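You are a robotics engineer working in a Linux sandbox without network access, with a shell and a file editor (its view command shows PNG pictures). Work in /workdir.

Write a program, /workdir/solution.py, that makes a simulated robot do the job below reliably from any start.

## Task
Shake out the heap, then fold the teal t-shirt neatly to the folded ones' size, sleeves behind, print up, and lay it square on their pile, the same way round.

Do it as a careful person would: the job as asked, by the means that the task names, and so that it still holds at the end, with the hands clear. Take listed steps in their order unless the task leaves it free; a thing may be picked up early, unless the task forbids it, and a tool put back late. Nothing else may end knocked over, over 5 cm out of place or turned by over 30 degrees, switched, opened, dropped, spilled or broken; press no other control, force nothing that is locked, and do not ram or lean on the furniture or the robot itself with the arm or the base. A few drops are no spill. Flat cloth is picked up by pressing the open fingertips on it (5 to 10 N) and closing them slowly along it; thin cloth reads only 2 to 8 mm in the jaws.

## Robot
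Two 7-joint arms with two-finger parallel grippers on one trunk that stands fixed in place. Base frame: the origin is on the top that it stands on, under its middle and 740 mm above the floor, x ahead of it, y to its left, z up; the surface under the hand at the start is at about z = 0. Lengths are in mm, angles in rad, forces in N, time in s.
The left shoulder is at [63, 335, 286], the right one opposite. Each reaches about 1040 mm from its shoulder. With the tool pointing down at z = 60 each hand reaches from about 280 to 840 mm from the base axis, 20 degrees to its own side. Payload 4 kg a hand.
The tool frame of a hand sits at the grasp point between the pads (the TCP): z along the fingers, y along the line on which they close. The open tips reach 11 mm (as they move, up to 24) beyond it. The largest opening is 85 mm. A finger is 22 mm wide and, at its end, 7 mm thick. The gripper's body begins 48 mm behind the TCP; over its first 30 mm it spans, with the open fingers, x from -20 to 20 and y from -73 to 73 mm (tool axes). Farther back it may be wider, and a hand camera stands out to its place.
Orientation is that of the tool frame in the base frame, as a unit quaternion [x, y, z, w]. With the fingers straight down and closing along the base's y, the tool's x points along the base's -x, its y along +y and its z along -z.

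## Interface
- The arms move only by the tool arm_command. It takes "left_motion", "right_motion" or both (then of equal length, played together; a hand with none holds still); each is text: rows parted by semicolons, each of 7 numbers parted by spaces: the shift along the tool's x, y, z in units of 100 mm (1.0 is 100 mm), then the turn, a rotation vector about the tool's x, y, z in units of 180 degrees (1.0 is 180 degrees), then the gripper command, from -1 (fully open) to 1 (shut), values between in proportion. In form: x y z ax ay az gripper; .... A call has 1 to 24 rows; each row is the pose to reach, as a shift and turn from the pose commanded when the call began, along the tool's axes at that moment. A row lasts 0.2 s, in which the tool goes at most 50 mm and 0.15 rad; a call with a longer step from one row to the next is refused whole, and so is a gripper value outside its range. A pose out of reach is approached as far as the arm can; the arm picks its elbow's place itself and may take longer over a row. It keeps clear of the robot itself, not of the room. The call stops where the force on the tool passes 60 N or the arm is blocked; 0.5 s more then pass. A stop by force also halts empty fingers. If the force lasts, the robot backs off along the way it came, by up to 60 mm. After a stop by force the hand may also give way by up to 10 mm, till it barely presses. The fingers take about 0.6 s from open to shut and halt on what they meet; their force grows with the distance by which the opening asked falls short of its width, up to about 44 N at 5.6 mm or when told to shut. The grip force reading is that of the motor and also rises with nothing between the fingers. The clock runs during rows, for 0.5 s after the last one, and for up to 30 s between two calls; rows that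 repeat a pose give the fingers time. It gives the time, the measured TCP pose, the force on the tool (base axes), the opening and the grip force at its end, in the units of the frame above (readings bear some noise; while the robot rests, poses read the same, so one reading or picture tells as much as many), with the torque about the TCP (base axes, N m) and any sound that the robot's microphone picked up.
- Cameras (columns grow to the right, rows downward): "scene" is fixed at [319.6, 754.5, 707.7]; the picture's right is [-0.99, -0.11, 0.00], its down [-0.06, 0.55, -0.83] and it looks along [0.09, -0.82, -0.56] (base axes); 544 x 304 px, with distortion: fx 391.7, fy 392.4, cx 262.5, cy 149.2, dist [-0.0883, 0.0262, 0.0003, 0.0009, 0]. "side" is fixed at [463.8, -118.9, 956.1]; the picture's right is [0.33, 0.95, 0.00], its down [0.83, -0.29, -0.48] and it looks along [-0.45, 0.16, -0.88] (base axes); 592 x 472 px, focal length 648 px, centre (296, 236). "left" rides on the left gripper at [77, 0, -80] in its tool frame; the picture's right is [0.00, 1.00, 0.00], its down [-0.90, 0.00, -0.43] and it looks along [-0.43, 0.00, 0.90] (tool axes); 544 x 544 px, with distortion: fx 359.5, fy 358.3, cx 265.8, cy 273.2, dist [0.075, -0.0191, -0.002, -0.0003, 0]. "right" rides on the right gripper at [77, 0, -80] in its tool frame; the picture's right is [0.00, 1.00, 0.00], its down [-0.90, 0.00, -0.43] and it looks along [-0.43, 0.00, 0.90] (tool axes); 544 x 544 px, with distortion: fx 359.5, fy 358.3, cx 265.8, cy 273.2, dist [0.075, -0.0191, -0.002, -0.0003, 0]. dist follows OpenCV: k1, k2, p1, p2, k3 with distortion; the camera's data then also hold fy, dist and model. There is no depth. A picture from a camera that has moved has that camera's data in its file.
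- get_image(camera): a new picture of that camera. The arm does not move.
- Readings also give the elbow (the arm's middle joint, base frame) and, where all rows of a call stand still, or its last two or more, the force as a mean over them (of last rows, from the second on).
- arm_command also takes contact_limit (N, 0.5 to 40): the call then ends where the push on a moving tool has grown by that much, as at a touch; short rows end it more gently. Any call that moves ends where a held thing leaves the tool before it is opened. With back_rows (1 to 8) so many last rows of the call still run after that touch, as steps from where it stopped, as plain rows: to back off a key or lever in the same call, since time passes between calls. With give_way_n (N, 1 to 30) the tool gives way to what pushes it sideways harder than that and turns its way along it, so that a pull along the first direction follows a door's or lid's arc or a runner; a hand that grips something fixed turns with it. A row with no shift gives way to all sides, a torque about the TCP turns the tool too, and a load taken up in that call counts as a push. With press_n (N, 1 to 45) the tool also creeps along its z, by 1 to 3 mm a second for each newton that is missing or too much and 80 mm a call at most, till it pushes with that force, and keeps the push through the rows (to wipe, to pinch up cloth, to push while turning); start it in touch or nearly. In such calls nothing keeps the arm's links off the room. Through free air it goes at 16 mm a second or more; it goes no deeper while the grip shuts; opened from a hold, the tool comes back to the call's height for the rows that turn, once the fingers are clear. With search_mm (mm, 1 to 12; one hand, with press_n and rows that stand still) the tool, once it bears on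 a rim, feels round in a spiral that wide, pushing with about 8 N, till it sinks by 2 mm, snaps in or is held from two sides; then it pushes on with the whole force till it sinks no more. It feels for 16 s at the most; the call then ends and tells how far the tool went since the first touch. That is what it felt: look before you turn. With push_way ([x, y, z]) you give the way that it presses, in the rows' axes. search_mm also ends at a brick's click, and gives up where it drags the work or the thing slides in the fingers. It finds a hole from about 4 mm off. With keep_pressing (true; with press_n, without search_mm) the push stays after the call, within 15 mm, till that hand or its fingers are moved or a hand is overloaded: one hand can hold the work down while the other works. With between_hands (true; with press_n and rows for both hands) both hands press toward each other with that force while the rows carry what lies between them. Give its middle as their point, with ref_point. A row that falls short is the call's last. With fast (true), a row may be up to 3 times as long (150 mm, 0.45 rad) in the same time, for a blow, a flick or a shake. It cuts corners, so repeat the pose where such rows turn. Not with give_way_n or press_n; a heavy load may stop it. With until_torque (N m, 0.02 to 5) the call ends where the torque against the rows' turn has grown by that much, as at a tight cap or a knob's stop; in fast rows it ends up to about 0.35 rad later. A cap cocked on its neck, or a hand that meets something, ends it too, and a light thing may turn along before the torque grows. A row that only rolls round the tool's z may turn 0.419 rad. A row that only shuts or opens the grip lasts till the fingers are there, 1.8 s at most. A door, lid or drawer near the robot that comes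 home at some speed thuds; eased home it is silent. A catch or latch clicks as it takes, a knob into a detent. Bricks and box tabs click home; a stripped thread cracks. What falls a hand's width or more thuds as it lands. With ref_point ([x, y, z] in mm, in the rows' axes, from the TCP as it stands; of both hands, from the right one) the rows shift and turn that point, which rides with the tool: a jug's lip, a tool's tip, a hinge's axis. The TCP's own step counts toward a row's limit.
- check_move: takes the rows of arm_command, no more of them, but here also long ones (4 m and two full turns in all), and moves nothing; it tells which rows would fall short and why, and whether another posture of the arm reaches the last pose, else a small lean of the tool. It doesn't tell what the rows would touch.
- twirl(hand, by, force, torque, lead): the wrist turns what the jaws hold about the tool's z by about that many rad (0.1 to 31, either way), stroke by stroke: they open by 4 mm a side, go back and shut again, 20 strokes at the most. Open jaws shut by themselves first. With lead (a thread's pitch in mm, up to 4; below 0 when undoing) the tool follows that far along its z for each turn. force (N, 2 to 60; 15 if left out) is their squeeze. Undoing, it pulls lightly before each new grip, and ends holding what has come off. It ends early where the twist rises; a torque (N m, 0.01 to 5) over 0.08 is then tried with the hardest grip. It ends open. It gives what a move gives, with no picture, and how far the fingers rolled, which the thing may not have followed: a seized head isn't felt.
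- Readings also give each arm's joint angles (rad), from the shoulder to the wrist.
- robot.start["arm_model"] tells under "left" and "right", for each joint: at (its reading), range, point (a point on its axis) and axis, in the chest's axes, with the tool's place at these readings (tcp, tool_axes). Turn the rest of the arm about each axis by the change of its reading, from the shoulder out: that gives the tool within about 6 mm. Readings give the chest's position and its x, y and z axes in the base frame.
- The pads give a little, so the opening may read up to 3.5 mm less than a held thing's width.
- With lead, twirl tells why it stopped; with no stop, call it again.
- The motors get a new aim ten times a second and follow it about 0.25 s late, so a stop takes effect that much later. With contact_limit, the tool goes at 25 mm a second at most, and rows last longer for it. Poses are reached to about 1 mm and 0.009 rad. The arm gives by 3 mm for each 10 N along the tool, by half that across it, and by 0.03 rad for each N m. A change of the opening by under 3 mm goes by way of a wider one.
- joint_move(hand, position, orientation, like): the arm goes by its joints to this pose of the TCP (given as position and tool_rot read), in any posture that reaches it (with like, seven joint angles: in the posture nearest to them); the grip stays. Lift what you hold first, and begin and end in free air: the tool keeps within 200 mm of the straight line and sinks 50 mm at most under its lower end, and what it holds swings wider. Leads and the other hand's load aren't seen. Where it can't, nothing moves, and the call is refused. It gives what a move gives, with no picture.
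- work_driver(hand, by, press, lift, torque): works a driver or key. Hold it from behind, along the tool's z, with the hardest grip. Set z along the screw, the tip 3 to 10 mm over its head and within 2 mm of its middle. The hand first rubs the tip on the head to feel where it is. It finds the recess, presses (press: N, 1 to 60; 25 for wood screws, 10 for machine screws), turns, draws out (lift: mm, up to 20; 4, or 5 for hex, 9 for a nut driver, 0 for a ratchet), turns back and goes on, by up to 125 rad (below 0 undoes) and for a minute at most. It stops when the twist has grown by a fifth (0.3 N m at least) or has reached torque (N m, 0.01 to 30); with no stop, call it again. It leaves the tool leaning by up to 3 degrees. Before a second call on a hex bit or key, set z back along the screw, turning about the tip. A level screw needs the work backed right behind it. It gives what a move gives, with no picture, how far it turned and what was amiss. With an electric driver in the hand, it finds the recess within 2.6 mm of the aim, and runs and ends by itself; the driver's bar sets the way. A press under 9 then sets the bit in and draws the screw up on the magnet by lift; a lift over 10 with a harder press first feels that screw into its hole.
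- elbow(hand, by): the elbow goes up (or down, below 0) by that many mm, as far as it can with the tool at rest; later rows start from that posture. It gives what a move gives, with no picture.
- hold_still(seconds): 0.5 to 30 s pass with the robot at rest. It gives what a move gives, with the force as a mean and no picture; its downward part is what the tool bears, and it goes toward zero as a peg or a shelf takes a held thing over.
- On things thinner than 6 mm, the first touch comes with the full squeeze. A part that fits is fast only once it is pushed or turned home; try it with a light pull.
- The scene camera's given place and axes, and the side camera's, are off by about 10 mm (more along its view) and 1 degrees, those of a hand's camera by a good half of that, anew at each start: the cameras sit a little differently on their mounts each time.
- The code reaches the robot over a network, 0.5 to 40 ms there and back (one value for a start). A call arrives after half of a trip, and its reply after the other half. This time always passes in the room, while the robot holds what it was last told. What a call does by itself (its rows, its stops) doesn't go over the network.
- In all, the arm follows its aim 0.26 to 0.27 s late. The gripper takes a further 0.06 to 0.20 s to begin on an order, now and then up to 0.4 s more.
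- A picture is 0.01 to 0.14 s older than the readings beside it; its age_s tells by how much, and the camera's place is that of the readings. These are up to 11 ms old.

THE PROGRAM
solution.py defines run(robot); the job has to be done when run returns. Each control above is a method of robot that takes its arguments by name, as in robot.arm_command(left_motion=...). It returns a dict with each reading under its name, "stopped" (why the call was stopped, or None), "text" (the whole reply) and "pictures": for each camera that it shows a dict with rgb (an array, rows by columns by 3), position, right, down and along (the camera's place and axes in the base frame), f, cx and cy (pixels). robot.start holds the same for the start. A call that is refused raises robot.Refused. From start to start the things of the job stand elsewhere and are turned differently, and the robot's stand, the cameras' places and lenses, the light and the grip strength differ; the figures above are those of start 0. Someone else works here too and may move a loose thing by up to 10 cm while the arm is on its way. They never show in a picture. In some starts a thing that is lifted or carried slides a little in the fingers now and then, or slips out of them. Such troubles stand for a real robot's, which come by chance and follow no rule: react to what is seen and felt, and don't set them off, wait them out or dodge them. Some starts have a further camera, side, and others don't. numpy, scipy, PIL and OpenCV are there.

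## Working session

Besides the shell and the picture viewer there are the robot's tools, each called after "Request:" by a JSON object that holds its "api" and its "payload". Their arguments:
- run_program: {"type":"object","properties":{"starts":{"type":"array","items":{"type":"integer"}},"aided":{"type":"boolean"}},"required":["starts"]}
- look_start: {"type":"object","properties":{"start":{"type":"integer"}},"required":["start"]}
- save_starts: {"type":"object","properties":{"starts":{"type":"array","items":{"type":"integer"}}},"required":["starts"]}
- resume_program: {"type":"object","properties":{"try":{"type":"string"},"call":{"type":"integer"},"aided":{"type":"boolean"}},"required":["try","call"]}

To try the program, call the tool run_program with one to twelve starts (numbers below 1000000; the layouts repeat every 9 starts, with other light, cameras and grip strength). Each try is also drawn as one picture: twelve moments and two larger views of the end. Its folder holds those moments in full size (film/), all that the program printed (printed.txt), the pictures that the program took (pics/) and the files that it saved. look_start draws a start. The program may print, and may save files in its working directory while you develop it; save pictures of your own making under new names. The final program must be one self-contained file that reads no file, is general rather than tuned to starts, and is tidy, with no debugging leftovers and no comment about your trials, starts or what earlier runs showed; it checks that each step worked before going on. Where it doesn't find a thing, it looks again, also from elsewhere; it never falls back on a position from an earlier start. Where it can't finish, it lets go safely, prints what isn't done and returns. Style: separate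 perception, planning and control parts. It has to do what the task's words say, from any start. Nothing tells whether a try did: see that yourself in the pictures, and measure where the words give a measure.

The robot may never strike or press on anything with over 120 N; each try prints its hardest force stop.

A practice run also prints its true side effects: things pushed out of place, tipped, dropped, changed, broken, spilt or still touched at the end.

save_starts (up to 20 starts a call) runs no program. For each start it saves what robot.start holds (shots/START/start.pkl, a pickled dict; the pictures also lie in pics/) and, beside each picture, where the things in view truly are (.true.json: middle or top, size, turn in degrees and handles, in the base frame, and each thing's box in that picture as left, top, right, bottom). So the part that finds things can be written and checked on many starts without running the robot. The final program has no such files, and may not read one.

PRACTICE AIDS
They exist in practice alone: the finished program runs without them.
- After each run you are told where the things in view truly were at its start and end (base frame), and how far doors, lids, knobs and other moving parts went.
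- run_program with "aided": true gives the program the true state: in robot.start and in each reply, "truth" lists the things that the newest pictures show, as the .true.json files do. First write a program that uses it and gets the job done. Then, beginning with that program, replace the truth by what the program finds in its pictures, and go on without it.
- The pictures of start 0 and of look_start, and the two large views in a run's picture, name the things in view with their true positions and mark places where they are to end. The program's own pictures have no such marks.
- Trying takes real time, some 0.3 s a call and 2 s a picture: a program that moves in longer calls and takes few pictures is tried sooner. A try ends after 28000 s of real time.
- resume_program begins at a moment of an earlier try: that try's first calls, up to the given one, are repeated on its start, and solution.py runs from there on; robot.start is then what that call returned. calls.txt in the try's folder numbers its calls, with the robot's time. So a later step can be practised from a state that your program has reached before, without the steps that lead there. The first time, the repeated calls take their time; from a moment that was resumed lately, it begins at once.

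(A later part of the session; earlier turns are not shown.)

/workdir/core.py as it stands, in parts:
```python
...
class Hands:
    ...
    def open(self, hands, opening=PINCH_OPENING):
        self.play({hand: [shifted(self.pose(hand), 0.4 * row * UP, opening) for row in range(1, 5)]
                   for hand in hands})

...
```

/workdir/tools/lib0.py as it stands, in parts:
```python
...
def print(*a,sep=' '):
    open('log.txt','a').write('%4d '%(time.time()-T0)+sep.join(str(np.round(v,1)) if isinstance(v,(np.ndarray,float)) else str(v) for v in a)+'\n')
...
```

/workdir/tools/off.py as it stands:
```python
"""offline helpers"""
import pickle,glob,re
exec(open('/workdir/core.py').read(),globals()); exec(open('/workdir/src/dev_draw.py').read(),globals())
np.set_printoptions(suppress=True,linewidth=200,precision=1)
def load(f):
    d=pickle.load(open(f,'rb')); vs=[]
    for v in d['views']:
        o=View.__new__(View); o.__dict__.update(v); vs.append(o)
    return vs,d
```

```bash
cd /workdir && cat src/e_control.py
```

```text
# ------------------------------------------------------------------ control

class Hands:
    """Moves the two hands along routes of poses and checks that they got there."""

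    def __init__(self, robot):
        self.robot = robot
        self.reading = robot.start
        self.planner = RoutePlanner(robot.start)
        self.aim = {hand: pose((0, 0), 0, opening=self.width(hand)) for hand in HANDS}

    def position(self, hand):
        return np.array(self.reading[hand + "_position"], float)

    def axes(self, hand):
        return Rotation.from_quat(self.reading[hand + "_tool_rot"]).as_matrix()

    def width(self, hand):
        return self.reading[hand + "_gripper_width"]

    def pose(self, hand):
        """The measured pose, with the opening last asked for."""
        axes, aim = self.axes(hand), self.aim[hand]
        up = -axes[:, 2]
        lean = heading(bearing(up)) * np.degrees(np.arccos(min(up[2], 1)))
        left_over = tool_axes(pose((0, 0), 0, aim[3], lean)).T @ axes
        yaw = aim[3] - bearing(left_over[:, 0])
        return pose(self.position(hand), self.position(hand)[2], yaw, lean, aim[6])

    def plan(self, options):
        joints = {hand: np.array(self.reading[hand + "_joint angles"]) for hand in HANDS}
        return self.planner.choose(joints, {hand: self.pose(hand) for hand in HANDS}, options)

    def rows(self, hand, poses):
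        axes = self.axes(hand)
        shifts = (poses[:, :3] - self.position(hand)) @ axes / 100
        turns = Rotation.from_matrix(axes.T @ tool_axes(poses)).as_rotvec() / np.pi
        grips = np.clip(1 - 2 * poses[:, 6] / 85, -1, 1)
        return "; ".join(" ".join(f"{value:.5f}" for value in row) for row in np.c_[shifts, turns, grips])

    def play(self, paths, **options):
        """Plays one pose a row; gives why the robot stopped early, if it did."""
        for first in range(0, len(next(iter(paths.values()))), 24):
            part = {hand: np.array(path[first:first + 24]) for hand, path in paths.items()}
            motions = {hand + "_motion": self.rows(hand, poses) for hand, poses in part.items()}
            try:
                self.reading = self.robot.arm_command(**motions, **options)
            except self.robot.Refused as refusal:
                return str(refusal)
            self.aim.update({hand: poses[-1] for hand, poses in part.items()})
            if self.reading["stopped"]:
                return self.reading["stopped"]
            if not options.keys() & {"press_n", "contact_limit"}:
                for hand in part:
                    if distance(self.position(hand), self.aim[hand][:3]) > 15:
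                        return f"the {hand} hand fell short"
        return None

    def travel(self, routes, step=45, **options):
        routes = {hand: np.array([self.pose(hand), *route]) for hand, route in routes.items()}
        if step > 50:
            options["fast"] = True
        return self.play(subdivide(routes, step, min(step / 6, 20)), **options)

    def move(self, routes, step=45):
        stopped = self.travel(routes, step)
        if stopped:
            raise Trouble(stopped)

    def take_posture(self, hand, target):
        """Goes to a pose by the joints, which also puts the elbow on top; tells whether it could."""
        try:
            self.reading = self.robot.joint_move(
                hand=hand, position=target[:3].tolist(),
                orientation=Rotation.from_matrix(tool_axes(target)).as_quat().tolist(),
                like=self.planner.arms[hand].posture(target, ELBOW_Y[hand]).tolist())
        except self.robot.Refused:
            return False
        self.aim[hand] = np.r_[target[:6], self.aim[hand][6]]
        return not self.reading["stopped"]

    def mend_posture(self, hand):
        """Brings back an elbow that has wandered, with the hand staying where it is."""
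        if abs(self.reading[hand + "_elbow"][1] - ELBOW_Y[hand]) > 45:
            self.take_posture(hand, self.aim[hand])

    def picture(self):
        return self.robot.get_image(camera="left")["pictures"]["left"]

    def go(self, targets):
        """Takes empty hands to their targets, together or one ahead of the other."""
        options = {}
        for hand, target in targets.items():
            start = self.pose(hand)
            raised = shifted(start, max(target[2] - start[2], 0) * UP)
            level = shifted(target, (start[2] - target[2]) * UP)
            outward = shifted(start, (max(330 - start[0], 0), 0, 40))
            options[hand] = [(cost, [via, target]) for cost, via in (
                (0, (start + target) / 2), (5, start), (5, target), (8, raised), (8, level), (8, outward))]
        plan = self.plan(options)
        if plan is None or self.travel(plan[1], 110):
            held_up = [hand for hand in targets if not self.take_posture(hand, targets[hand])]
            if not all(self.take_posture(hand, targets[hand]) for hand in held_up):
                raise Trouble("the arms found no way")

    def pinch(self, routes):
        """Comes down on the cloth, presses on it and closes the jaws; checks that they hold cloth."""
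        self.move({hand: [route[0], route[0], backed_off(route[1], 45)] for hand, route in routes.items()}, 110)
        self.travel(legs(routes, 1, 2), contact_limit=4)
        openings = np.r_[[1] * 5, np.linspace(0.8, 0, 5), 0, 0]
        paths = {hand: [shifted(self.pose(hand), 0.3 * (k % 2) * self.axes(hand)[:, 0], share * route[1][6])
                        for k, share in enumerate(openings)] for hand, route in routes.items()}
        self.play(paths, press_n=6.5)
        if not self.holding(routes, 1.25):
            self.release(routes)
            raise Missed("a pinch caught no cloth")

    def holding(self, hands, least=0.6):
        return all(least < self.width(hand) < 20 for hand in hands)

    def carry(self, routes, step=45):
        self.move(routes, step)
        if not self.holding(routes):
            raise Trouble("the cloth slipped out of the jaws")

    def open(self, hands, opening=PINCH_OPENING):
        self.play({hand: [shifted(self.pose(hand), 0.4 * row * UP, opening) for row in range(1, 5)]
                   for hand in hands})

    def retreat(self, hands, by=80):
        self.move({hand: [backed_off(self.pose(hand), by)] for hand in hands})

    def release(self, hands, retreat=80):
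        self.open(hands)
        self.retreat(hands, retreat)

    def stretch(self, widest):
        """Draws the hands apart until the cloth between them is taut."""
        extra = (widest - distance(self.position("left"), self.position("right"))) / 2
        if extra > 3:
            self.travel({hand: [shifted(self.pose(hand), (0, side * extra, 0))] for hand, side in SIDES.items()},
                        10, contact_limit=2.5)
            self.carry({hand: [shifted(self.pose(hand), (0, -3 * side, 0))] for hand, side in SIDES.items()})

    def shake(self, hands, stroke):
        beats = (1, 1, -1, -1) * 3 + (0,)
        paths = {hand: [shifted(self.pose(hand), beat * stroke) for beat in beats] for hand in hands}
        stopped = self.play(paths, fast=True)
        if stopped or not self.holding(hands):
            raise Trouble(stopped or "the cloth slipped out of the jaws")
```

```bash
cd /workdir && cat src/f_task.py; cat src/dev.py src/dev_log.py src/dev_draw.py; cat tools/build.sh
```

```text
# ------------------------------------------------------------------ the job

ROUNDS = 30
SPREADS_PER_TOSS = 7
LOOKOUTS = ((230, 420), (330, 580), (480, 450), (410, 120), (330, -20))


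class Job:
    def __init__(self, robot):
        self.hands = Hands(robot)
        self.finder = LayoutFinder()
        self.mount = np.zeros(6)
        self.pile = self.pile_top = None
        self.last_ends = []
        self.spreads = 0

    # ---- looking

    def picture_from(self, target):
        self.hands.go({"right": PARKED, "left": target})
        self.hands.mend_posture("right")
        return self.hands.picture()

    def view(self, point, height):
        return View(self.picture_from(camera_over(point, height)), self.mount)

    def calibrate_camera(self):
        """Finds the flower on the pile and measures the camera's mount and the pile's height by it."""
        self.hands.take_posture("left", pose((330, 430), 400))
        self.hands.take_posture("right", PARKED)
        for point in LOOKOUTS:
            first = self.picture_from(camera_over(point, 560))
            pixel = flower_pixel(View(first))
            if pixel is None:
                continue
            flower = View(first).on_plane(pixel, 40)
            found = calibrate([first, *map(self.picture_from, round_trip(flower))])
            if found:
                self.mount, self.pile_top = found[0], found[1][2]
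                return self.locate_pile(flower)
        raise Trouble("the pile was not found")

    def locate_pile(self, near):
        for point in (near + (70, 0), *LOOKOUTS):
            pile = find_pile(self.view(point, 500), self.pile_top)
            if pile:
                self.pile = pile
                return
        raise Trouble("the pile was not found")

    def look(self, z=3, point=WORK_MIDDLE, height=590):
        """The shirt's outline at height z; looks from further places until all of it has been seen."""
        views = [self.view(point, height)]
        if point is WORK_MIDDLE:
            self.hands.mend_posture("left")
        for elsewhere in LOOKOUTS:
            outline, unseen = find_shirt(views, z)
            if outline and len(unseen) < 4:
                return outline
            views.append(self.view(np.clip(unseen.mean(0), (260, -20), (480, 560)) if outline else elsewhere, 560))
        outline, _ = find_shirt(views, z)
        if outline is None:
            raise Trouble("the teal shirt was not found")
        return outline

    # ---- handling

    def best_plan(self, choices):
        plans = [plan for plan in map(self.hands.plan, choices) if plan]
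        return min(plans, key=lambda plan: plan[0])[1] if plans else None

    def first_plan(self, alternatives, what):
        routes = next(filter(None, map(self.best_plan, alternatives)), None)
        if routes is None:
            raise Trouble(what + " is out of reach")
        return routes

    def pick(self, routes, step=45):
        self.hands.pinch(routes)
        self.hands.carry(legs(routes, 2), step)

    def transfer(self, routes, step=45):
        """Pinches, carries as far as the routes keep the jaws shut, lets go and leaves."""
        end = 2 + np.count_nonzero(routes["left"][2:, 6] == 0)
        self.pick(legs(routes, 0, end), step)
        self.hands.open(routes)
        self.hands.travel(legs(routes, end))

    @staticmethod
    def insist(step):
        """Does a step that begins with a look and a pinch; after a miss it pinches further in."""
        for deeper in (0, 4, 9):
            try:
                return step(deeper)
            except Missed:
                continue
        raise Trouble("the cloth could not be pinched")

    def let_go(self):
        """Sets down whatever is still held and draws the hands back."""
        hands = self.hands
        holding = [hand for hand in HANDS if hands.holding([hand])]
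        if any(hands.position(hand)[2] > 180 for hand in holding):
            routes = self.best_plan([set_down_options({hand: hands.pose(hand) for hand in HANDS}, holding)])
            if routes:
                hands.travel(routes)
        hands.open(HANDS)
        for hand in HANDS:
            if hands.position(hand)[2] < 150:
                hands.travel({hand: [backed_off(hands.pose(hand), 70)]})
        self.last_ends = []

    # ---- shaking out

    def toss(self, outline, deeper):
        """Lifts the shirt by one corner, shakes it and draws it out in a line."""
        self.pick(self.first_plan(([toss_options(grip)] for grip in lone_grips(outline, deeper)), "the shirt"))
        self.hands.shake(["left"], 45 * UP)
        self.hands.carry(self.first_plan([[trail_options()]], "the table"))
        self.hands.release(["left"])
        self.last_ends, self.spreads = [], 0

    def spread(self, routes):
        """Lifts the shirt with both hands, stretches and shakes it and draws it out on the table."""
        self.pick(routes)
        self.hands.stretch(WIDEST_HOLD)
        self.hands.shake(HANDS, 25 * UP)
        held = {hand: self.hands.pose(hand) for hand in HANDS}
        lay = self.first_plan(([lay_options(held, first_x)] for first_x in range(160, 400, 30)), "the table")
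        self.hands.carry(legs(lay, 0, 1), 35)
        self.hands.carry(legs(lay, 1, -3), 40)
        self.last_ends = [self.hands.position(hand)[:2] for hand in HANDS]
        self.hands.open(HANDS, BRUSH_OPENING)
        self.hands.move(legs(lay, -3), 12)
        self.hands.retreat(HANDS)

    def shake_out(self, deeper):
        """Gives the shirt's outline and frame if it lies ready for folding; otherwise works on it once."""
        outline = self.look()
        layout = self.finder.find(outline)
        frame = flat_frame(outline, layout)
        if frame:
            self.spreads = 0
            return outline, frame
        self.spreads += not deeper
        promising = outline.span > 320 and self.spreads <= SPREADS_PER_TOSS
        holds = opening_holds(outline, layout, self.last_ends, deeper) if promising else ()
        routes = next(filter(None, (self.best_plan(map(lift_options, ways)) for ways in holds)), None)
        return self.spread(routes) if routes else self.toss(outline, deeper)

    # ---- folding

    def fold_side(self, outline, frame, side, creases):
        def step(deeper):
            choices = side_fold_choices(self.look() if deeper else outline, frame, side, creases, deeper)
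            self.transfer(self.first_plan(choices, "the side edge"))

        self.insist(step)
        folded = self.look(8)
        if np.abs(side_profile(folded, frame, side) - np.mean(creases)).max() > 28:
            raise Trouble("a side did not stay folded in")
        return folded

    def fold_sides(self, outline, frame):
        width = self.pile.width - 6
        outline = self.fold_side(outline, frame, -1, [width / 2 + 2] * 2)
        return self.fold_side(outline, frame, 1, width - side_profile(outline, frame, -1)[[1, -3]])

    def fold_in_half(self, outline, frame):
        def step(deeper):
            seen = self.look(8) if deeper else outline
            strip = neat_box(seen, frame.angle, CUT["collar"][0], self.pile.width - 4)
            if strip is None:
                raise Trouble("the sides are not folded in straight")
            choices = half_fold_choices(seen, strip, self.pile.length, deeper)
            self.transfer(self.first_plan(choices, "the shoulder edge"))

        self.insist(step)

    def stack(self):
        """Tows the folded shirt onto the pile, until it is seen to lie there square and neat."""
        self.locate_pile(self.pile.centre)
        pile, top = self.pile, self.pile_top + PILE_PADDING
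        outline = self.look(15)
        for deeper in (0, 4, 9, 9, 9):
            package = find_package(outline, pile)
            if package is None:
                raise Trouble("the shirt is not folded neatly")
            short, aside = pile.local(package.centre)
            if np.hypot(short, aside) < 18 and abs(wrap(package.angle - pile.angle)) < 7:
                return
            if short < 10 and abs(aside) < 100:
                break
            try:
                self.transfer(self.first_plan(tow_choices(outline, package, pile, top, deeper), "the pile"), 25)
            except Trouble:
                self.let_go()
            arrived = distance(self.hands.position("left")[:2], pile.centre) < 220
            outline = self.look(top + 18, pile.point(60), 500) if arrived else self.look(15)
        raise Trouble("the shirt does not lie square on the pile")

    def do(self):
        """Whenever a step goes wrong, the shirt is shaken out and folded anew."""
        self.calibrate_camera()
        reason = "the shirt could not be spread out"
        for _ in range(ROUNDS):
            try:
                flat = self.insist(self.shake_out)
                if flat:
                    outline, frame = flat
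                    self.fold_in_half(self.fold_sides(outline, frame), frame)
                    return self.stack()
            except Trouble as trouble:
                reason = trouble
                self.let_go()
        raise Trouble(reason)


def run(robot):
    job = Job(robot)
    try:
        job.do()
    except Trouble as trouble:
        job.let_go()
        print("Not done: the teal t-shirt does not lie folded on the pile;", trouble)
# ---- development hooks
_D={'n':0,'truth':None,'last':None,'things':{},'views':None,'frame':None}
def _save():
    if _D['last']:
        views,o,L,truth,marks,text,z=_D['last']
        cv2.imwrite('s%02d.jpg'%_D['n'],draw_state(views,o,L,truth,marks,text,z)[...,::-1],[cv2.IMWRITE_JPEG_QUALITY,92])
def _picture(self):
    r=self.robot.get_image(camera='left')
    for t in r.get('truth') or []:
        if t['name'].startswith('teal'): _D['truth']=t
        else:
            old=_D['things'].get(t['name'])
            if old and distance(old['centre'],t['centre'])>4: log('MOVED',t['name'],old['centre'],t['centre'])
            _D['things'][t['name']]=t
    return r['pictures']['left']
Hands.picture=_picture
_find_shirt=find_shirt
def find_shirt(views,z): _D['views']=list(views); return _find_shirt(views,z)
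_look=Job.look
def look(self,z=3,point=WORK_MIDDLE,height=590):
    o=_look(self,z,point,height); _D['n']+=1; L=self.finder.find(o); t=_D['truth']; r=self.hands.reading
    text='%d t%.0f cov %.2f m %.2f fl %.0f'%(_D['n'],r['clock'],o.cover,L.match,o.flower_area)
    _D['last']=[_D['views'],o,L if L.match>.75 and not _D['frame'] else None,t,[],text,z]; _save()
    _pk.dump(dict(views=[v.__dict__ for v in _D['views']],truth=t,z=z,mount=self.mount,pile_top=self.pile_top,last_ends=self.last_ends,pile=self.pile.__dict__,things=_D['things'],frame=_D['frame'] and _D['frame'].__dict__),open('s%02d.pkl'%_D['n'],'wb'))
    log('LOOK',text,'v',len(_D['views']),'top',t and t['top_z'])
    if _D['frame'] and z<10: log('   profile',*[side_profile(o,_D['frame'],s).round().astype(int) for s in (-1,1)])
    return o
Job.look=look
_flat_frame=flat_frame
def flat_frame(*a):
    f=_D['frame']=_flat_frame(*a)
    if f: log('FLAT',f.centre,f.angle,f.width)
    return f
_pinch=Hands.pinch
def pinch(self,routes,*a,**k):
    if _D['last']:
        _D['last'][4]+=[(v[1],(255,0,255) if h=='left' else (255,160,0)) for h,v in routes.items()]; _save()
    return _pinch(self,routes,*a,**k)
Hands.pinch=pinch
_play=Hands.play
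def play(self,paths,**o):
    t0=self.reading['clock']; s=_play(self,paths,**o); r=self.reading
    x=' | '.join(l for l in extras(r).split(' | ') if l and 'hardest press' not in l and 'changed by as much' not in l)
    if 'press_n' in o: log(' pinch %.0fs'%(r['clock']-t0),*[(h[0],self.pose(h)[:6].round().astype(int).tolist(),self.width(h),r[h+'_wrist_force'][2]) for h in paths])
    if x or s and 'changed by as much' not in s: log('  play',list(o),s,'|',x[:200])
    if r['right_elbow'][1]<-335: log('  ELBOW',r['right_elbow'],self.pose('right'))
    return s
Hands.play=play
_open=Hands.open
def _opn(self,hands,*a): log('  open',*[(h[0],self.pose(h)[:6].round().astype(int).tolist(),self.width(h)) for h in hands]); _open(self,hands,*a)
Hands.open=_opn
_tp=Hands.take_posture
def tp(self,h,t):
    e=self.reading[h+'_elbow']; ok=_tp(self,h,t); log('  posture',h,e,self.reading[h+'_elbow'],self.reading['stopped'] or '','' if ok else 'REFUSED'); return ok
Hands.take_posture=tp
_stretch=Hands.stretch
def stretch(self,*a):
    d=distance(self.position('left'),self.position('right')); _stretch(self,*a)
    log('  stretch %.0f -> %.0f'%(d,distance(self.position('left'),self.position('right'))),[self.width(h) for h in HANDS])
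Hands.stretch=stretch
def _tinit(self,*a): log('TROUBLE',*a); Exception.__init__(self,*a)
Trouble.__init__=_tinit
_fit_box=fit_box
def fit_box(*a):
    b=_fit_box(*a); log('  box',b.centre,b.angle,b.length,b.width); return b
_neat=neat_box
def neat_box(o,*a):
    b=_neat(o,*a); x=_fit_box(o.mask,a[0])
    log('  neat',bool(b),'fill %.2f stray %.0f'%(o.cover*CUT_AREA/x.length/x.width,np.abs(x.local(o.points)[:,1]).max()-x.width/2),'flower',x.local(o.flower)+[FLOWER_FROM_NECK-x.length/2,0] if o.flower is not None else None,'off',_D['job'].pile.local(x.centre),wrap(x.angle-_D['job'].pile.angle)); return b
_shake_out=Job.shake_out
class _Cap(Exception): pass
CAP=520
def shake_out(self,d):
    if self.hands.reading['clock']>CAP: raise _Cap()
    return _shake_out(self,d)
Job.shake_out=shake_out
_locate=Job.locate_pile
def locate(self,n): _locate(self,n); log('PILE',self.pile.centre,self.pile.angle,self.pile.length,self.pile.width,self.pile_top,self.mount*[1,1,1,57,57,57])
Job.locate_pile=locate
_init=Job.__init__
def init(self,robot): _D['job']=self; _init(self,robot)
Job.__init__=init
_run=run
def run(robot):
    try: _run(robot)
    except _Cap: log('CAPPED')
    except Exception:
        import traceback; log('CRASH',traceback.format_exc())
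    j=_D['job']; log('END',j.hands.reading['clock'],_D['truth'])
import time as _t, pickle as _pk
_T0=_t.time()
def log(*a):
    open('log.txt','a').write('%4d '%(_t.time()-_T0)+' '.join(str(np.round(v,1).tolist()) if isinstance(v,(np.ndarray,float,np.floating)) else str(v) for v in a)+'\n')
_STD=('clock','left_','right_','chest')
def extras(r): return ' | '.join(l for l in r['text'].split('\n') if not l.startswith(_STD) and 'allow a turn' not in l)
def draw_state(views,outline,layout=None,truth=None,marks=(),text='',z=3):
    img=np.zeros(MAP_POINTS.shape[:2]+(3,),np.uint8); seen=np.zeros(img.shape[:2],bool)
    for v in views:
        c,s=v.top_view(z); img[s&~seen]=c[s&~seen]; seen|=s
    px=lambda p: tuple(int(round(t)) for t in ((np.array(p[:2])-MAP_ORIGIN)/CELL)[::-1])
    if layout is not None:
        d=layout.depth(MAP_POINTS); img[np.abs(d)<1.2]=(255,255,255)
        for s in (1,-1):
            cv2.circle(img,px(layout.place(np.array(CUT['hem'])*[1,s])),6,(255,255,255),1)
    if outline is not None:
        for c in outline.corners:
            if c.angle<125: cv2.circle(img,px(c.point),2,(0,255,0),-1)
    if truth:
        for p,col in zip(truth['own_corners']+[truth['neck']],[(255,0,0)]*2+[(0,0,255)]*2+[(255,255,0)]): cv2.drawMarker(img,px(p),col,cv2.MARKER_TILTED_CROSS,8,2)
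    for p,col in marks: cv2.circle(img,px(p),9,col,2)
    img=np.ascontiguousarray(img[50:420,110:580][::-1,::-1])
    for i,t in enumerate(text.split('\n')):
        cv2.putText(img,t,(3,355-16*i),0,.5,(0,0,0),3); cv2.putText(img,t,(3,355-16*i),0,.5,(255,255,255),1)
    return img
#!/bin/bash
# build.sh [dev|final] [extra file]
cd /workdir
cat src/a_head.py src/b_see.py src/b_shirt.py src/c_arms.py src/d_plan.py src/e_control.py src/f_task.py > core.py
if [ "$1" = final ]; then cp core.py solution.py; else cat core.py src/dev_log.py src/dev_draw.py src/dev.py $2 > solution.py; fi
python3 -c "exec(open('solution.py').read())"
```

```bash
cd /workdir && ls runs | tr '\n' ' '; grep -rh "fall short\|in reach" runs/010*/ runs/027*/log.txt runs/028*/ --include=*.txt 2>/dev/null | cut -c1-420 | sort | uniq -c | sort -rn | head -12; head -30 runs/027_start20/calls.txt | cut -c1-250; cat /tmp/t4.py; cat tools/fake.py; nproc
```

```text
002_start0 003_start0 004_start0 004_start3 005_start0 005_start2 005_start3 005_start5 006_start3 007_start3 008_start3 009_start3 010_start0 010_start1 010_start2 010_start3 010_start4 010_start5 010_start6 010_start7 010_start8 011_start0 011_start1 011_start12 011_start13 011_start2 011_start3 011_start4 011_start5 011_start6 011_start7 011_start8 011_start9 012_start9 013_start9 014_start7 015_start7 016_start9 017_start7 018_start9 019_start7 020_start9 021_start9 022_start7 023_start7 024_start7 025_start7 026_start7 027_start18 027_start19 027_start20 027_start21 027_start22 027_start23 027_start24 027_start25 027_start26 027_start27 027_start28 027_start29 028_start27 1 7.5 s joint_move
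2 16.0 s joint_move
3 17.2 s arm_command
4 17.2 s get_image
5 19.4 s arm_command
6 19.5 s get_image
7 22.3 s arm_command
8 22.4 s get_image
9 24.2 s arm_command
10 24.2 s get_image
11 25.4 s arm_command
12 25.4 s get_image
13 28.1 s arm_command
14 28.1 s get_image
15 30.3 s arm_command
16 30.3 s get_image
17 33.2 s arm_command
18 35.5 s arm_command
19 39.0 s arm_command
20 43.7 s arm_command
21 47.7 s arm_command
22 52.2 s arm_command
23 53.8 s arm_command
24 54.7 s arm_command
25 56.7 s arm_command
26 56.7 s get_image
27 60.3 s arm_command
28 62.6 s arm_command
29 71.4 s arm_command
30 74.1 s arm_command
exec(open('/workdir/tools/off.py').read()); exec(open('/workdir/tools/fake.py').read())
vs,d=load('/workdir/runs/025_start7/s02.pkl'); o,_=find_shirt(vs,15); 
j=fakejob(); j.pile=Box(**d['pile']); j.pile_top=33
pk=neat_box(o,side_direction(o.mask,0),223,186); print(pk)
def show(r):
    for h,v in r.items(): print('  ',h,v[[1,-6,-3,-1],:6].round().astype(int).tolist())
piles=[]
for f in sorted(glob.glob('/workdir/runs/011_start?/s01.pkl')): piles.append(Box(**pickle.load(open(f,'rb'))['pile']))
for pile in piles:
    t=time.process_time()
    for k,ch in enumerate(tow_choices(o,pk,pile,42,0)):
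        r=j.best_plan(ch)
        if r: print(pile.centre.round(),round(pile.angle),'choice',k,round(time.process_time()-t,1)); show(r); break
    else: print('none',pile)

    for p in (*round_trip(pile.point(-20)),camera_over(pile.point(-20)+(70,0),500),camera_over(pile.point(60),500)):
        if not j.hands.plan({'left':[(0,[camera_over(LOOKOUTS[0],560),p])]}): print('   unreachable',p)
vs,d=load('/workdir/runs/026_start7/s01.pkl'); o,_=find_shirt(vs,60); pk=fit_box(o.mask,8)
pile=Box(j.pile.point(-40),8,218,178); r=j.first_plan(tow_choices(o,pk,pile,42,0),'x'); print(r['left'].round())
print([bool(j.hands.plan({'left':[(0,[camera_over(p,560)])]})) for p in LOOKOUTS])
"""kinematic stand-in for Hands: offline feasibility checks"""
import pickle,time
exec(open('/workdir/core.py').read(),globals())
np.set_printoptions(suppress=True,linewidth=200)
ST=pickle.load(open('/workdir/shots/0/start.pkl','rb'))
class Fake(Hands):
    def __init__(s):
        s.planner=RoutePlanner(ST); s.aim={}; s.reading={}
        s.take_posture('left',camera_over(WORK_MIDDLE,590)); s.take_posture('right',PARKED)
    def take_posture(s,h,t): s.aim[h]=t; s.reading[h+'_joint angles']=s.planner.arms[h].posture(t,ELBOW_Y[h])
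    def pose(s,h): return s.aim[h]
    def position(s,h): return s.aim[h][:3]
    def axes(s,h): return tool_axes(s.aim[h])
    def width(s,h): return 3
    def play(s,paths,**k):
        for h,p in paths.items():
            q=s.reading[h+'_joint angles'][None]
            for x in p: q,_=s.planner.arms[h].solve(q,np.array(x)[None],3)
            s.reading[h+'_joint angles']=q[0]; s.aim[h]=np.array(p[-1])
    def mend_posture(s,h): s.take_posture(h,s.aim[h]) if abs(s.elbow(h)[1]-ELBOW_Y[h])>45 else 0
    def stretch(s,w): pass
    def elbow(s,h): return s.planner.arms[h].forward(s.reading[h+'_joint angles'][None])[2][0,3].round()
def fakejob():
    j=Job.__new__(Job); j.hands=Fake(); j.middle=105; j.last_ends=[]; return j
def brief(r): return r and {h:[np.round(v[k][:6]).astype(int).tolist() for k in (1,-1)] for h,v in r.items()}
2
```

```bash
cd /workdir && for d in runs/027_start*; do echo == $d; grep -B4 -A1 "slipped" $d/log.txt | cut -c1-200; done | head -90
```

```text
== runs/027_start18
 235   open ('l', [429, 409, 32, -180, 0, 0], 2.8)
 259 LOOK 2 t56 cov 0.38 m 0.73 fl 0 v 1 top 36.0
 396  pinch 8s ('l', [396, 400, 28, -89, -1, 0], 6.5, 6.2) ('r', [398, 26, 27, -88, 0, 0], 3.0, 6.7)
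 538   play ['contact_limit'] stopped in row 6 (left hand): the held thing left the tool; the commanded pose is now the measured one | stopped in row 6 (left hand): the held thing left the tool; the c
 556 TROUBLE the cloth slipped out of the jaws
 641   open ('l', [362, 347, 477, -89, 0, 0], 0.2) ('r', [409, 119, 90, -88, 0, 0], 2.9)
 675 LOOK 3 t84 cov 0.30 m 0.61 fl 0 v 1 top 62.0
 847  pinch 9s ('l', [384, 175, 32, -100, 0, 0], 7.0, 6.1) ('r', [323, -130, 27, -100, 0, -1], 6.0, 6.7)
 918   play ['contact_limit'] stopped in row 7 (left hand): the held thing left the tool; the commanded pose is now the measured one | stopped in row 7 (left hand): the held thing left the tool; the c
 926 TROUBLE the cloth slipped out of the jaws
 955   open ('l', [361, 330, 477, -89, 0, 0], 0.0) ('r', [412, 121, 89, -89, 0, 0], 3.4)
== runs/027_start19
3343   open ('l', [424, 412, 36, -180, 0, 0], 2.4)
3411   posture left [10.7, 238.1, 692.8] [64.5, 338.2, 705.8]  
3411 LOOK 14 t449 cov 0.33 m 0.64 fl 0 v 1 top 55.0
3610  pinch 9s ('l', [429, 401, 28, -254, 0, 0], 5.1, 7.1) ('r', [523, 50, 28, -253, 0, 0], 3.8, 7.3)
3714 TROUBLE the cloth slipped out of the jaws
3759   open ('l', [407, 119, 90, -268, 0, 0], 3.5) ('r', [362, -117, 478, -268, 0, 0], 0.0)
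== runs/027_start20
== runs/027_start21
== runs/027_start22
1287   open ('l', [589, 276, 34, -91, 0, 0], 4.0) ('r', [588, -38, 32, -90, 0, 0], 4.6)
1325   posture right [150.9, -178.1, 668.0] [169.5, -246.8, 683.9]  
1327 LOOK 5 t186 cov 0.81 m 0.90 fl 0 v 1 top 29.0
1468  pinch 8s ('l', [627, 258, 28, -94, 0, 0], 4.9, 7.4) ('r', [606, 13, 26, -95, 0, 0], 5.1, 6.4)
1551 TROUBLE the cloth slipped out of the jaws
1589   open ('l', [393, 165, 89, -90, 0, 0], 4.6) ('r', [362, -27, 478, -90, 0, 0], 0.0)
== runs/027_start23
== runs/027_start24
== runs/027_start25
2938   posture right [138.3, -141.5, 656.9] [170.7, -249.0, 685.3]  
2940 LOOK 11 t404 cov 0.48 m 0.84 fl 0 v 1 top 52.0
3143  pinch 8s ('l', [603, 308, 27, -144, 0, 0], 7.4, 6.1) ('r', [435, 170, 26, -144, -1, 0], 3.3, 6.6)
3292   play ['contact_limit'] stopped in row 6 (left hand): the held thing left the tool; the commanded pose is now the measured one | stopped in row 6 (left hand): the held thing left the tool; the c
3325 TROUBLE the cloth slipped out of the jaws
3376   open ('l', [362, 273, 478, -93, 0, 0], 0.0) ('r', [410, 120, 90, -94, 0, 0], 2.9)
== runs/027_start26
1329   open ('l', [590, 251, 37, -92, 0, 0], 3.5) ('r', [590, -14, 33, -92, 0, 0], 4.5)
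1368 LOOK 5 t181 cov 0.73 m 0.85 fl 1788 v 1 top 39.0
1537  pinch 9s ('l', [605, 274, 28, -167, 0, 0], 7.1, 4.7) ('r', [215, 173, 27, -167, 0, 0], 4.4, 5.9)
1626   play ['contact_limit'] stopped in row 4 (left hand): the held thing left the tool; the commanded pose is now the measured one | stopped in row 4 (left hand): the held thing left the tool; the c
1632 TROUBLE the cloth slipped out of the jaws
1668   open ('l', [356, 350, 474, -91, 0, 0], 0.2) ('r', [411, 122, 91, -91, 0, 0], 4.4)
--
2060   posture right [150.0, -160.4, 661.2] [172.4, -249.2, 683.3]  
2062 LOOK 7 t250 cov 0.51 m 0.82 fl 0 v 1 top 57.0
2188  pinch 9s ('l', [393, 115, 28, -212, -1, 0], 7.3, 7.0) ('r', [598, -25, 27, -212, 0, 0], 3.3, 6.4)
2249   play ['contact_limit'] stopped in row 5 (left hand): the held thing left the tool; the commanded pose is now the measured one | stopped in row 5 (left hand): the held thing left the tool; the c
2255 TROUBLE the cloth slipped out of the jaws
2286   open ('l', [362, 278, 478, -267, 0, 0], 0.0) ('r', [396, 74, 89, -267, 0, 0], 3.3)
== runs/027_start27
== runs/027_start28
 237   open ('l', [429, 407, 32, -180, 0, 0], 2.1)
 259 LOOK 2 t67 cov 0.41 m 0.73 fl 84 v 1 top 43.0
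 363  pinch 8s ('l', [449, 400, 27, -99, -1, 0], 6.1, 7.3) ('r', [390, -9, 26, -99, 0, 0], 3.4, 6.6)
 443   play ['contact_limit'] stopped in row 5 (left hand): the held thing left the tool; the commanded pose is now the measured one | stopped in row 5 (left hand): the held thing left the tool; the c
 453 TROUBLE the cloth slipped out of the jaws
 495   open ('l', [362, 359, 478, -91, 0, 0], 0.0) ('r', [407, 120, 89, -91, 0, 0], 3.3)
== runs/027_start29
```

```bash
cd /workdir && ls runs/010_start0 runs/006_start3 runs/027_start18 | head -60 | tr '\n' ' '; echo; grep -rh "short\|reach" runs/00*/log.txt runs/00*/printed.txt runs/010*/log.txt runs/027*/log.txt 2>/dev/null | cut -c1-500 | head -14; echo; sed -n 1,70p runs/006_start3/log.txt | cut -c1-230
```

```text
runs/006_start3: calls.txt film film.png log.txt pics printed.txt solution.py  runs/010_start0: calls.txt data.pkl film film.png log.txt pics printed.txt solution.py  runs/027_start18: calls.txt film film.png log.txt pics printed.txt s01.jpg s01.pkl s02.jpg s02.pkl s03.jpg s03.pkl s04.jpg s04.pkl s05.jpg s05.pkl s06.jpg s06.pkl s07.jpg s07.pkl s08.jpg s08.pkl s09.jpg s09.pkl s10.jpg s10.pkl s11.jpg s11.pkl s12.jpg s12.pkl s13.jpg s13.pkl solution.py 
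left (180, 530, 50) every row is in reach
left (80, 530, 50) left hand would fall short: row 1 (row 1: joint 4 at its end (1 is at the shoulder); short by 96.0 mm and 0.0 rad; no clear posture reaches the last pose from here; it does with the tool turned by [-0.262, 0.0, 0.0] rad about the base axes)
left (280, 530, 50) every row is in reach
right (280, 450, 50) right hand would fall short: row 1 (row 1: joint 4 at its end (1 is at the shoulder); short by 102.0 mm and 0.0 rad; no clear posture reaches the last pose from here; it does with the tool turned by [0.524, 0.0, 0.0] rad about the base axes)
right (280, 450, 50) every row is in reach
right (150, 0, 10) every row is in reach
  32 elbow 29.1 ([320.0, 111.0, 499.0, -180.0, -12.0, -0.0, 85.0], [58.6, 338.0, 706.7]) ([430.0, -150.0, 230.0, -180.0, 0.0, -0.0, 85.0], [181.5, -268.7, 686.7]) right hand out of reach, approached as far as the arm can: row 1
  36 elbow 34.2 ([319.0, 111.0, 499.0, -180.0, -12.0, -0.0, 85.0], [56.1, 336.7, 706.4]) ([430.0, -150.0, 230.0, -180.0, 0.0, -0.0, 85.0], [172.8, -263.6, 685.2]) right hand out of reach, approached as far as the arm can: row 1
  30 elbow 26.9 ([322.0, 110.0, 500.0, -180.0, -12.0, 0.0, 85.0], [57.6, 337.8, 706.6]) ([430.0, -150.0, 230.0, -180.0, -0.0, -0.0, 85.0], [178.8, -271.6, 685.8]) right hand out of reach, approached as far as the arm can: row 1
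  34 elbow 32.0 ([322.0, 110.0, 500.0, -180.0, -12.0, 0.0, 85.0], [57.6, 337.8, 706.6]) ([430.0, -150.0, 230.0, -180.0, -0.0, -0.0, 85.0], [173.1, -262.8, 686.0]) right hand out of reach, approached as far as the arm can: row 1
  30 elbow 25.8 ([320.0, 111.0, 501.0, -180.0, -12.0, 0.0, 85.0], [60.9, 338.2, 707.0]) ([430.0, -150.0, 230.0, -180.0, -0.0, 0.0, 85.0], [179.8, -271.6, 686.2]) right hand out of reach, approached as far as the arm can: row 1
  34 elbow 30.8 ([320.0, 111.0, 501.0, -180.0, -12.0, 0.0, 85.0], [60.9, 338.2, 707.0]) ([430.0, -150.0, 230.0, -180.0, -0.0, -0.0, 85.0], [172.2, -258.2, 686.2]) right hand out of reach, approached as far as the arm can: row 1
  31 elbow 28.7 ([320.0, 112.0, 502.0, -180.0, -12.0, 1.0, 85.0], [56.8, 336.9, 706.7]) ([430.0, -150.0, 230.0, -180.0, 0.0, 0.0, 85.0], [177.4, -270.4, 683.6]) right hand out of reach, approached as far as the arm can: row 1
  35 elbow 33.8 ([320.0, 112.0, 502.0, -180.0, -12.0, 1.0, 85.0], [56.8, 336.9, 706.7]) ([430.0, -150.0, 230.0, -180.0, 0.0, 0.0, 85.0], [176.2, -262.9, 684.0]) right hand out of reach, approached as far as the arm can: row 1

 302  TRUTH own [[319.0, -90.0, 3.0], [318.0, 231.0, 9.0], [585.0, 289.0, 5.0], [588.0, -104.0, 1.0]] neck [509.0, 84.0, 8.0] open 0.7 top 31.0 c [511.0, 70.0, 6.0]
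 378 pinch t 83.4 left [333.7, 217.4, 26.2] w 2.3 gf 44.4 F [1.3, -1.4, 4.5] el [262.9, 227.7, 640.9] stop None
 378 pinch t 83.4 right [332.9, -75.0, 26.2] w 6.4 gf 7.0 F [-0.5, 1.6, 6.4] el [217.4, -133.7, 624.1] stop None
 397 up TRUTH own [[451.0, -39.0, 449.0], [448.0, 258.0, 458.0], [460.0, 300.0, 159.0], [462.0, -76.0, 152.0]] neck [490.0, 113.0, 84.0] open 0.2 top 476.0 c [486.0, 109.0, 275.0]
 397  t 86.5 ('left', [450.2, 257.0, 478.6], 'w', 2.3, 'F', [-0.3, -1.0, -0.3], 'q', [0.586, -0.164, 0.223, 1.587, 0.23, 1.227, -0.382], 'el', [6.3, 370.7, 700.9]) ('right', [450.1, -37.4, 476.8], 'w', 3.5, 'F', [0.0, 1.0, 0.1], '
 403 shaken TRUTH own [[451.0, -41.0, 449.0], [446.0, 258.0, 458.0], [442.0, 281.0, 158.0], [454.0, -60.0, 148.0]] neck [491.0, 112.0, 81.0] open 0.2 top 476.0 c [480.0, 107.0, 274.0]
 411 x0 TRUTH own [[658.0, -37.0, 394.0], [652.0, 261.0, 398.0], [684.0, 268.0, 101.0], [685.0, -46.0, 98.0]] neck [748.0, 109.0, 36.0] open 0.2 top 424.0 c [707.0, 108.0, 225.0]
 411  t 89.6 ('left', [649.5, 259.9, 418.4], 'w', 2.3, 'F', [-0.5, -2.0, 0.7], 'q', [0.487, 0.166, 0.365, 1.616, 0.082, 0.597, -0.197], 'el', [129.1, 304.2, 703.6]) ('right', [649.9, -36.6, 420.0], 'w', 3.5, 'F', [0.5, 1.9, -0.6],
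 430 laid TRUTH own [[250.0, -37.0, 12.0], [252.0, 258.0, 22.0], [550.0, 276.0, 7.0], [563.0, -68.0, 1.0]] neck [664.0, 114.0, 5.0] open 0.9 top 34.0 c [468.0, 109.0, 5.0]
 430  t 93.5 ('left', [269.9, 257.8, 33.1], 'w', 2.3, 'F', [0.8, -1.7, -0.1], 'q', [0.337, 0.623, 0.154, 2.267, -0.267, 0.623, 0.047], 'el', [292.4, 252.8, 625.8]) ('right', [269.8, -36.4, 31.1], 'w', 3.5, 'F', [-0.1, 1.9, 0.4], '
 437 open t 95.6 left [269.6, 258.5, 33.5] w 35.3 gf 0.1 F [-0.9, -0.5, -0.1] el [292.4, 252.8, 625.8] stop None
 440  t 99.1 ('left', [399.1, 558.8, 251.1], 'w', 35.3, 'F', [-0.8, -0.5, 0.3], 'q', [-0.15, 0.316, 0.597, 1.716, -0.194, 1.166, 0.805], 'el', [188.2, 358.8, 684.9]) ('right', [271.9, 110.7, 440.1], 'w', 85.4, 'F', [0.0, 0.2, -0.3
 443 end TRUTH own [[246.0, -53.0, 3.0], [247.0, 260.0, 16.0], [549.0, 276.0, 7.0], [563.0, -68.0, 1.0]] neck [663.0, 114.0, 5.0] open 0.9 top 34.0 c [468.0, 108.0, 5.0]
```

```bash
cd /workdir && python3 - <<'E'
import re,glob
for f in sorted(glob.glob('runs/027_*/log.txt')):
    L=open(f).read().split('\n')
    for i,l in enumerate(L):
        m=re.findall(r"\('(.)', \[[^\]]*\], ([\d.]+), ",l) if ' pinch' in l else []
        if len(m)==2 and max(float(w) for _,w in m)>5.4:
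            nxt=[x for x in L[i+1:i+4] if 'stretch' in x or 'slipped' in x or 'open' in x][:1]
            print(f[14:16],l.split()[2],m,re.sub(r'\[-?\d+, -?\d+, .*?\]','',nxt[0])[:90] if nxt else '')
E
```

```text
18 8s [('l', '6.5'), ('r', '3.0')]  556 TROUBLE the cloth slipped out of the jaws
18 9s [('l', '7.0'), ('r', '6.0')]  926 TROUBLE the cloth slipped out of the jaws
18 8s [('l', '6.0'), ('r', '6.1')] 1356   stretch 382 -> 436 [3.2, 3.9]
18 8s [('l', '5.9'), ('r', '5.2')] 1719   stretch 243 -> 283 [2.3, 1.7]
18 9s [('l', '7.9'), ('r', '5.6')] 1999   stretch 321 -> 352 [4.3, 3.1]
18 8s [('l', '3.3'), ('r', '6.5')] 2290   stretch 258 -> 294 [2.8, 3.6]
18 10s [('l', '6.3'), ('r', '3.0')] 2554   open ('l', , 4.4) ('r', , 3.0)
18 8s [('l', '5.9'), ('r', '3.4')] 2725   open ('l', , 3.5) ('r', , 3.4)
18 9s [('l', '5.9'), ('r', '6.6')] 2928   open ('l', , 2.5) ('r', , 2.9)
18 9s [('l', '3.1'), ('r', '8.4')] 3778   open ('l', , 3.1) ('r', , 6.0)
19 8s [('l', '6.1'), ('r', '3.3')] 1380   stretch 268 -> 322 [2.3, 3.3]
20 9s [('l', '3.0'), ('r', '7.1')]  453   stretch 369 -> 429 [3.0, 1.6]
20 9s [('l', '7.2'), ('r', '5.9')]  840   stretch 229 -> 297 [4.0, 3.2]
20 8s [('l', '7.5'), ('r', '5.8')] 1092   stretch 430 -> 480 [3.8, 3.4]
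20 8s [('l', '7.6'), ('r', '2.8')] 1480   stretch 255 -> 360 [3.1, 2.8]
20 8s [('l', '6.9'), ('r', '6.5')] 1777   stretch 236 -> 271 [3.1, 2.8]
20 8s [('l', '3.2'), ('r', '7.0')] 2047   open ('l', , 2.8) ('r', , 3.1)
20 9s [('l', '2.7'), ('r', '7.5')] 2228   open ('l', , 2.7) ('r', , 3.4)
20 9s [('l', '2.2'), ('r', '7.2')] 2451   open ('l', , 2.2) ('r', , 4.3)
20 9s [('l', '8.3'), ('r', '6.6')] 3127   stretch 294 -> 382 [4.2, 2.2]
20 8s [('l', '8.6'), ('r', '6.1')] 
20 8s [('l', '6.9'), ('r', '7.5')] 
21 9s [('l', '6.8'), ('r', '3.8')]  507   stretch 385 -> 481 [4.0, 3.8]
21 8s [('l', '3.2'), ('r', '7.4')] 1072   stretch 265 -> 303 [3.0, 3.4]
21 8s [('l', '2.4'), ('r', '6.2')] 1414   open ('l', , 2.4) ('r', , 3.0)
21 9s [('l', '7.1'), ('r', '2.6')] 1671   open ('l', , 3.9) ('r', , 2.6)
21 9s [('l', '2.1'), ('r', '6.8')] 1871   open ('l', , 2.1) ('r', , 2.5)
21 10s [('l', '8.1'), ('r', '2.9')] 2312   open ('l', , 6.9) ('r', , 2.5)
21 9s [('l', '5.9'), ('r', '3.2')] 3050   stretch 392 -> 430 [2.8, 2.8]
21 9s [('l', '6.0'), ('r', '2.3')] 3531   stretch 262 -> 284 [3.2, 2.3]
21 9s [('l', '6.9'), ('r', '6.9')] 3915   stretch 416 -> 474 [2.6, 3.6]
22 9s [('l', '2.4'), ('r', '5.5')]  906   stretch 384 -> 513 [2.4, 5.1]
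22 13s [('l', '3.6'), ('r', '6.0')] 2386   stretch 256 -> 290 [2.4, 5.2]
23 9s [('l', '5.7'), ('r', '4.2')]  902   stretch 368 -> 426 [3.3, 3.7]
23 9s [('l', '2.2'), ('r', '6.7')] 2130   stretch 231 -> 318 [2.2, 1.8]
23 9s [('l', '4.1'), ('r', '6.7')] 2469   stretch 384 -> 459 [3.4, 3.9]
23 8s [('l', '6.4'), ('r', '3.1')] 4425   stretch 258 -> 286 [2.9, 3.1]
24 9s [('l', '7.4'), ('r', '2.7')]  498   stretch 411 -> 472 [5.4, 2.7]
24 9s [('l', '3.5'), ('r', '6.2')] 1149   stretch 258 -> 296 [3.5, 3.4]
24 9s [('l', '3.1'), ('r', '7.3')] 2133   stretch 261 -> 288 [3.1, 3.6]
24 8s [('l', '6.9'), ('r', '3.4')] 2416   open ('l', , 3.3) ('r', , 3.4)
24 8s [('l', '7.8'), ('r', '7.1')] 2568   stretch 217 -> 250 [3.1, 3.8]
24 9s [('l', '7.5'), ('r', '2.6')] 3034   open ('l', , 3.5) ('r', , 2.3)
24 9s [('l', '7.5'), ('r', '3.7')] 3350   open ('l', , 2.6) ('r', , 3.7)
24 10s [('l', '8.4'), ('r', '8.6')] 4177   open ('l', , 7.4) ('r', , 4.4)
25 9s [('l', '6.5'), ('r', '4.9')]  515   stretch 373 -> 416 [3.3, 4.5]
25 8s [('l', '5.8'), ('r', '5.3')] 1467   stretch 308 -> 340 [3.1, 3.4]
25 9s [('l', '5.4'), ('r', '5.6')] 2367   stretch 239 -> 325 [5.4, 2.6]
25 8s [('l', '6.2'), ('r', '7.2')] 2826   stretch 369 -> 410 [3.5, 7.2]
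25 8s [('l', '7.4'), ('r', '3.3')] 3325 TROUBLE the cloth slipped out of the jaws
25 9s [('l', '5.6'), ('r', '6.4')] 4620   stretch 261 -> 289 [3.2, 3.2]
26 8s [('l', '3.2'), ('r', '6.4')]  614   stretch 389 -> 438 [3.2, 2.5]
26 9s [('l', '6.3'), ('r', '7.0')] 1207   stretch 230 -> 269 [3.5, 4.2]
26 9s [('l', '7.1'), ('r', '4.4')] 1632 TROUBLE the cloth slipped out of the jaws
26 9s [('l', '7.8'), ('r', '2.3')] 1925   stretch 305 -> 364 [4.3, 2.3]
26 9s [('l', '7.3'), ('r', '3.3')] 2255 TROUBLE the cloth slipped out of the jaws
26 8s [('l', '7.9'), ('r', '6.9')] 2659   stretch 377 -> 426 [3.3, 3.6]
26 8s [('l', '7.5'), ('r', '7.1')] 2919   stretch 239 -> 351 [2.5, 3.7]
26 9s [('l', '7.4'), ('r', '7.7')] 3806   stretch 274 -> 354 [3.6, 4.3]
26 8s [('l', '0.0'), ('r', '7.1')] 4115   open ('l', , 0.0) ('r', , 7.1)
26 8s [('l', '7.1'), ('r', '2.5')] 4379   stretch 279 -> 331 [4.4, 2.5]
27 9s [('l', '6.1'), ('r', '3.5')]  437   stretch 418 -> 478 [6.1, 3.5]
27 9s [('l', '6.5'), ('r', '6.5')] 1332   open ('l', , 3.8) ('r', , 5.7)
27 8s [('l', '3.3'), ('r', '7.3')] 1566   open ('l', , 2.7) ('r', , 3.7)
27 11s [('l', '5.5'), ('r', '2.9')] 1829   open ('l', , 3.7) ('r', , 2.9)
27 9s [('l', '7.0'), ('r', '7.0')] 2293   open ('l', , 6.0) ('r', , 5.5)
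28 8s [('l', '6.1'), ('r', '3.4')]  453 TROUBLE the cloth slipped out of the jaws
28 9s [('l', '3.6'), ('r', '6.3')]  806   stretch 287 -> 401 [3.6, 2.8]
28 9s [('l', '5.8'), ('r', '2.4')] 1157   stretch 336 -> 521 [4.1, 2.4]
28 8s [('l', '5.6'), ('r', '5.3')] 1544   stretch 245 -> 325 [3.5, 2.7]
28 9s [('l', '5.8'), ('r', '6.3')] 2298   open ('l', , 3.7) ('r', , 3.7)
28 9s [('l', '2.3'), ('r', '5.8')] 2541   stretch 391 -> 419 [1.8, 3.7]
28 9s [('l', '5.9'), ('r', '6.9')] 2821   stretch 247 -> 290 [3.7, 2.8]
28 9s [('l', '6.2'), ('r', '6.6')] 3346   open ('l', , 3.0) ('r', , 3.8)
28 8s [('l', '6.0'), ('r', '6.2')] 3730   open ('l', , 2.4) ('r', , 3.3)
28 9s [('l', '6.4'), ('r', '6.9')] 4297   open ('l', , 2.4) ('r', , 4.7)
29 9s [('l', '3.9'), ('r', '5.8')]  884   stretch 219 -> 334 [3.5, 3.1]
29 8s [('l', '7.0'), ('r', '6.1')] 2445   stretch 377 -> 415 [6.8, 3.5]
```

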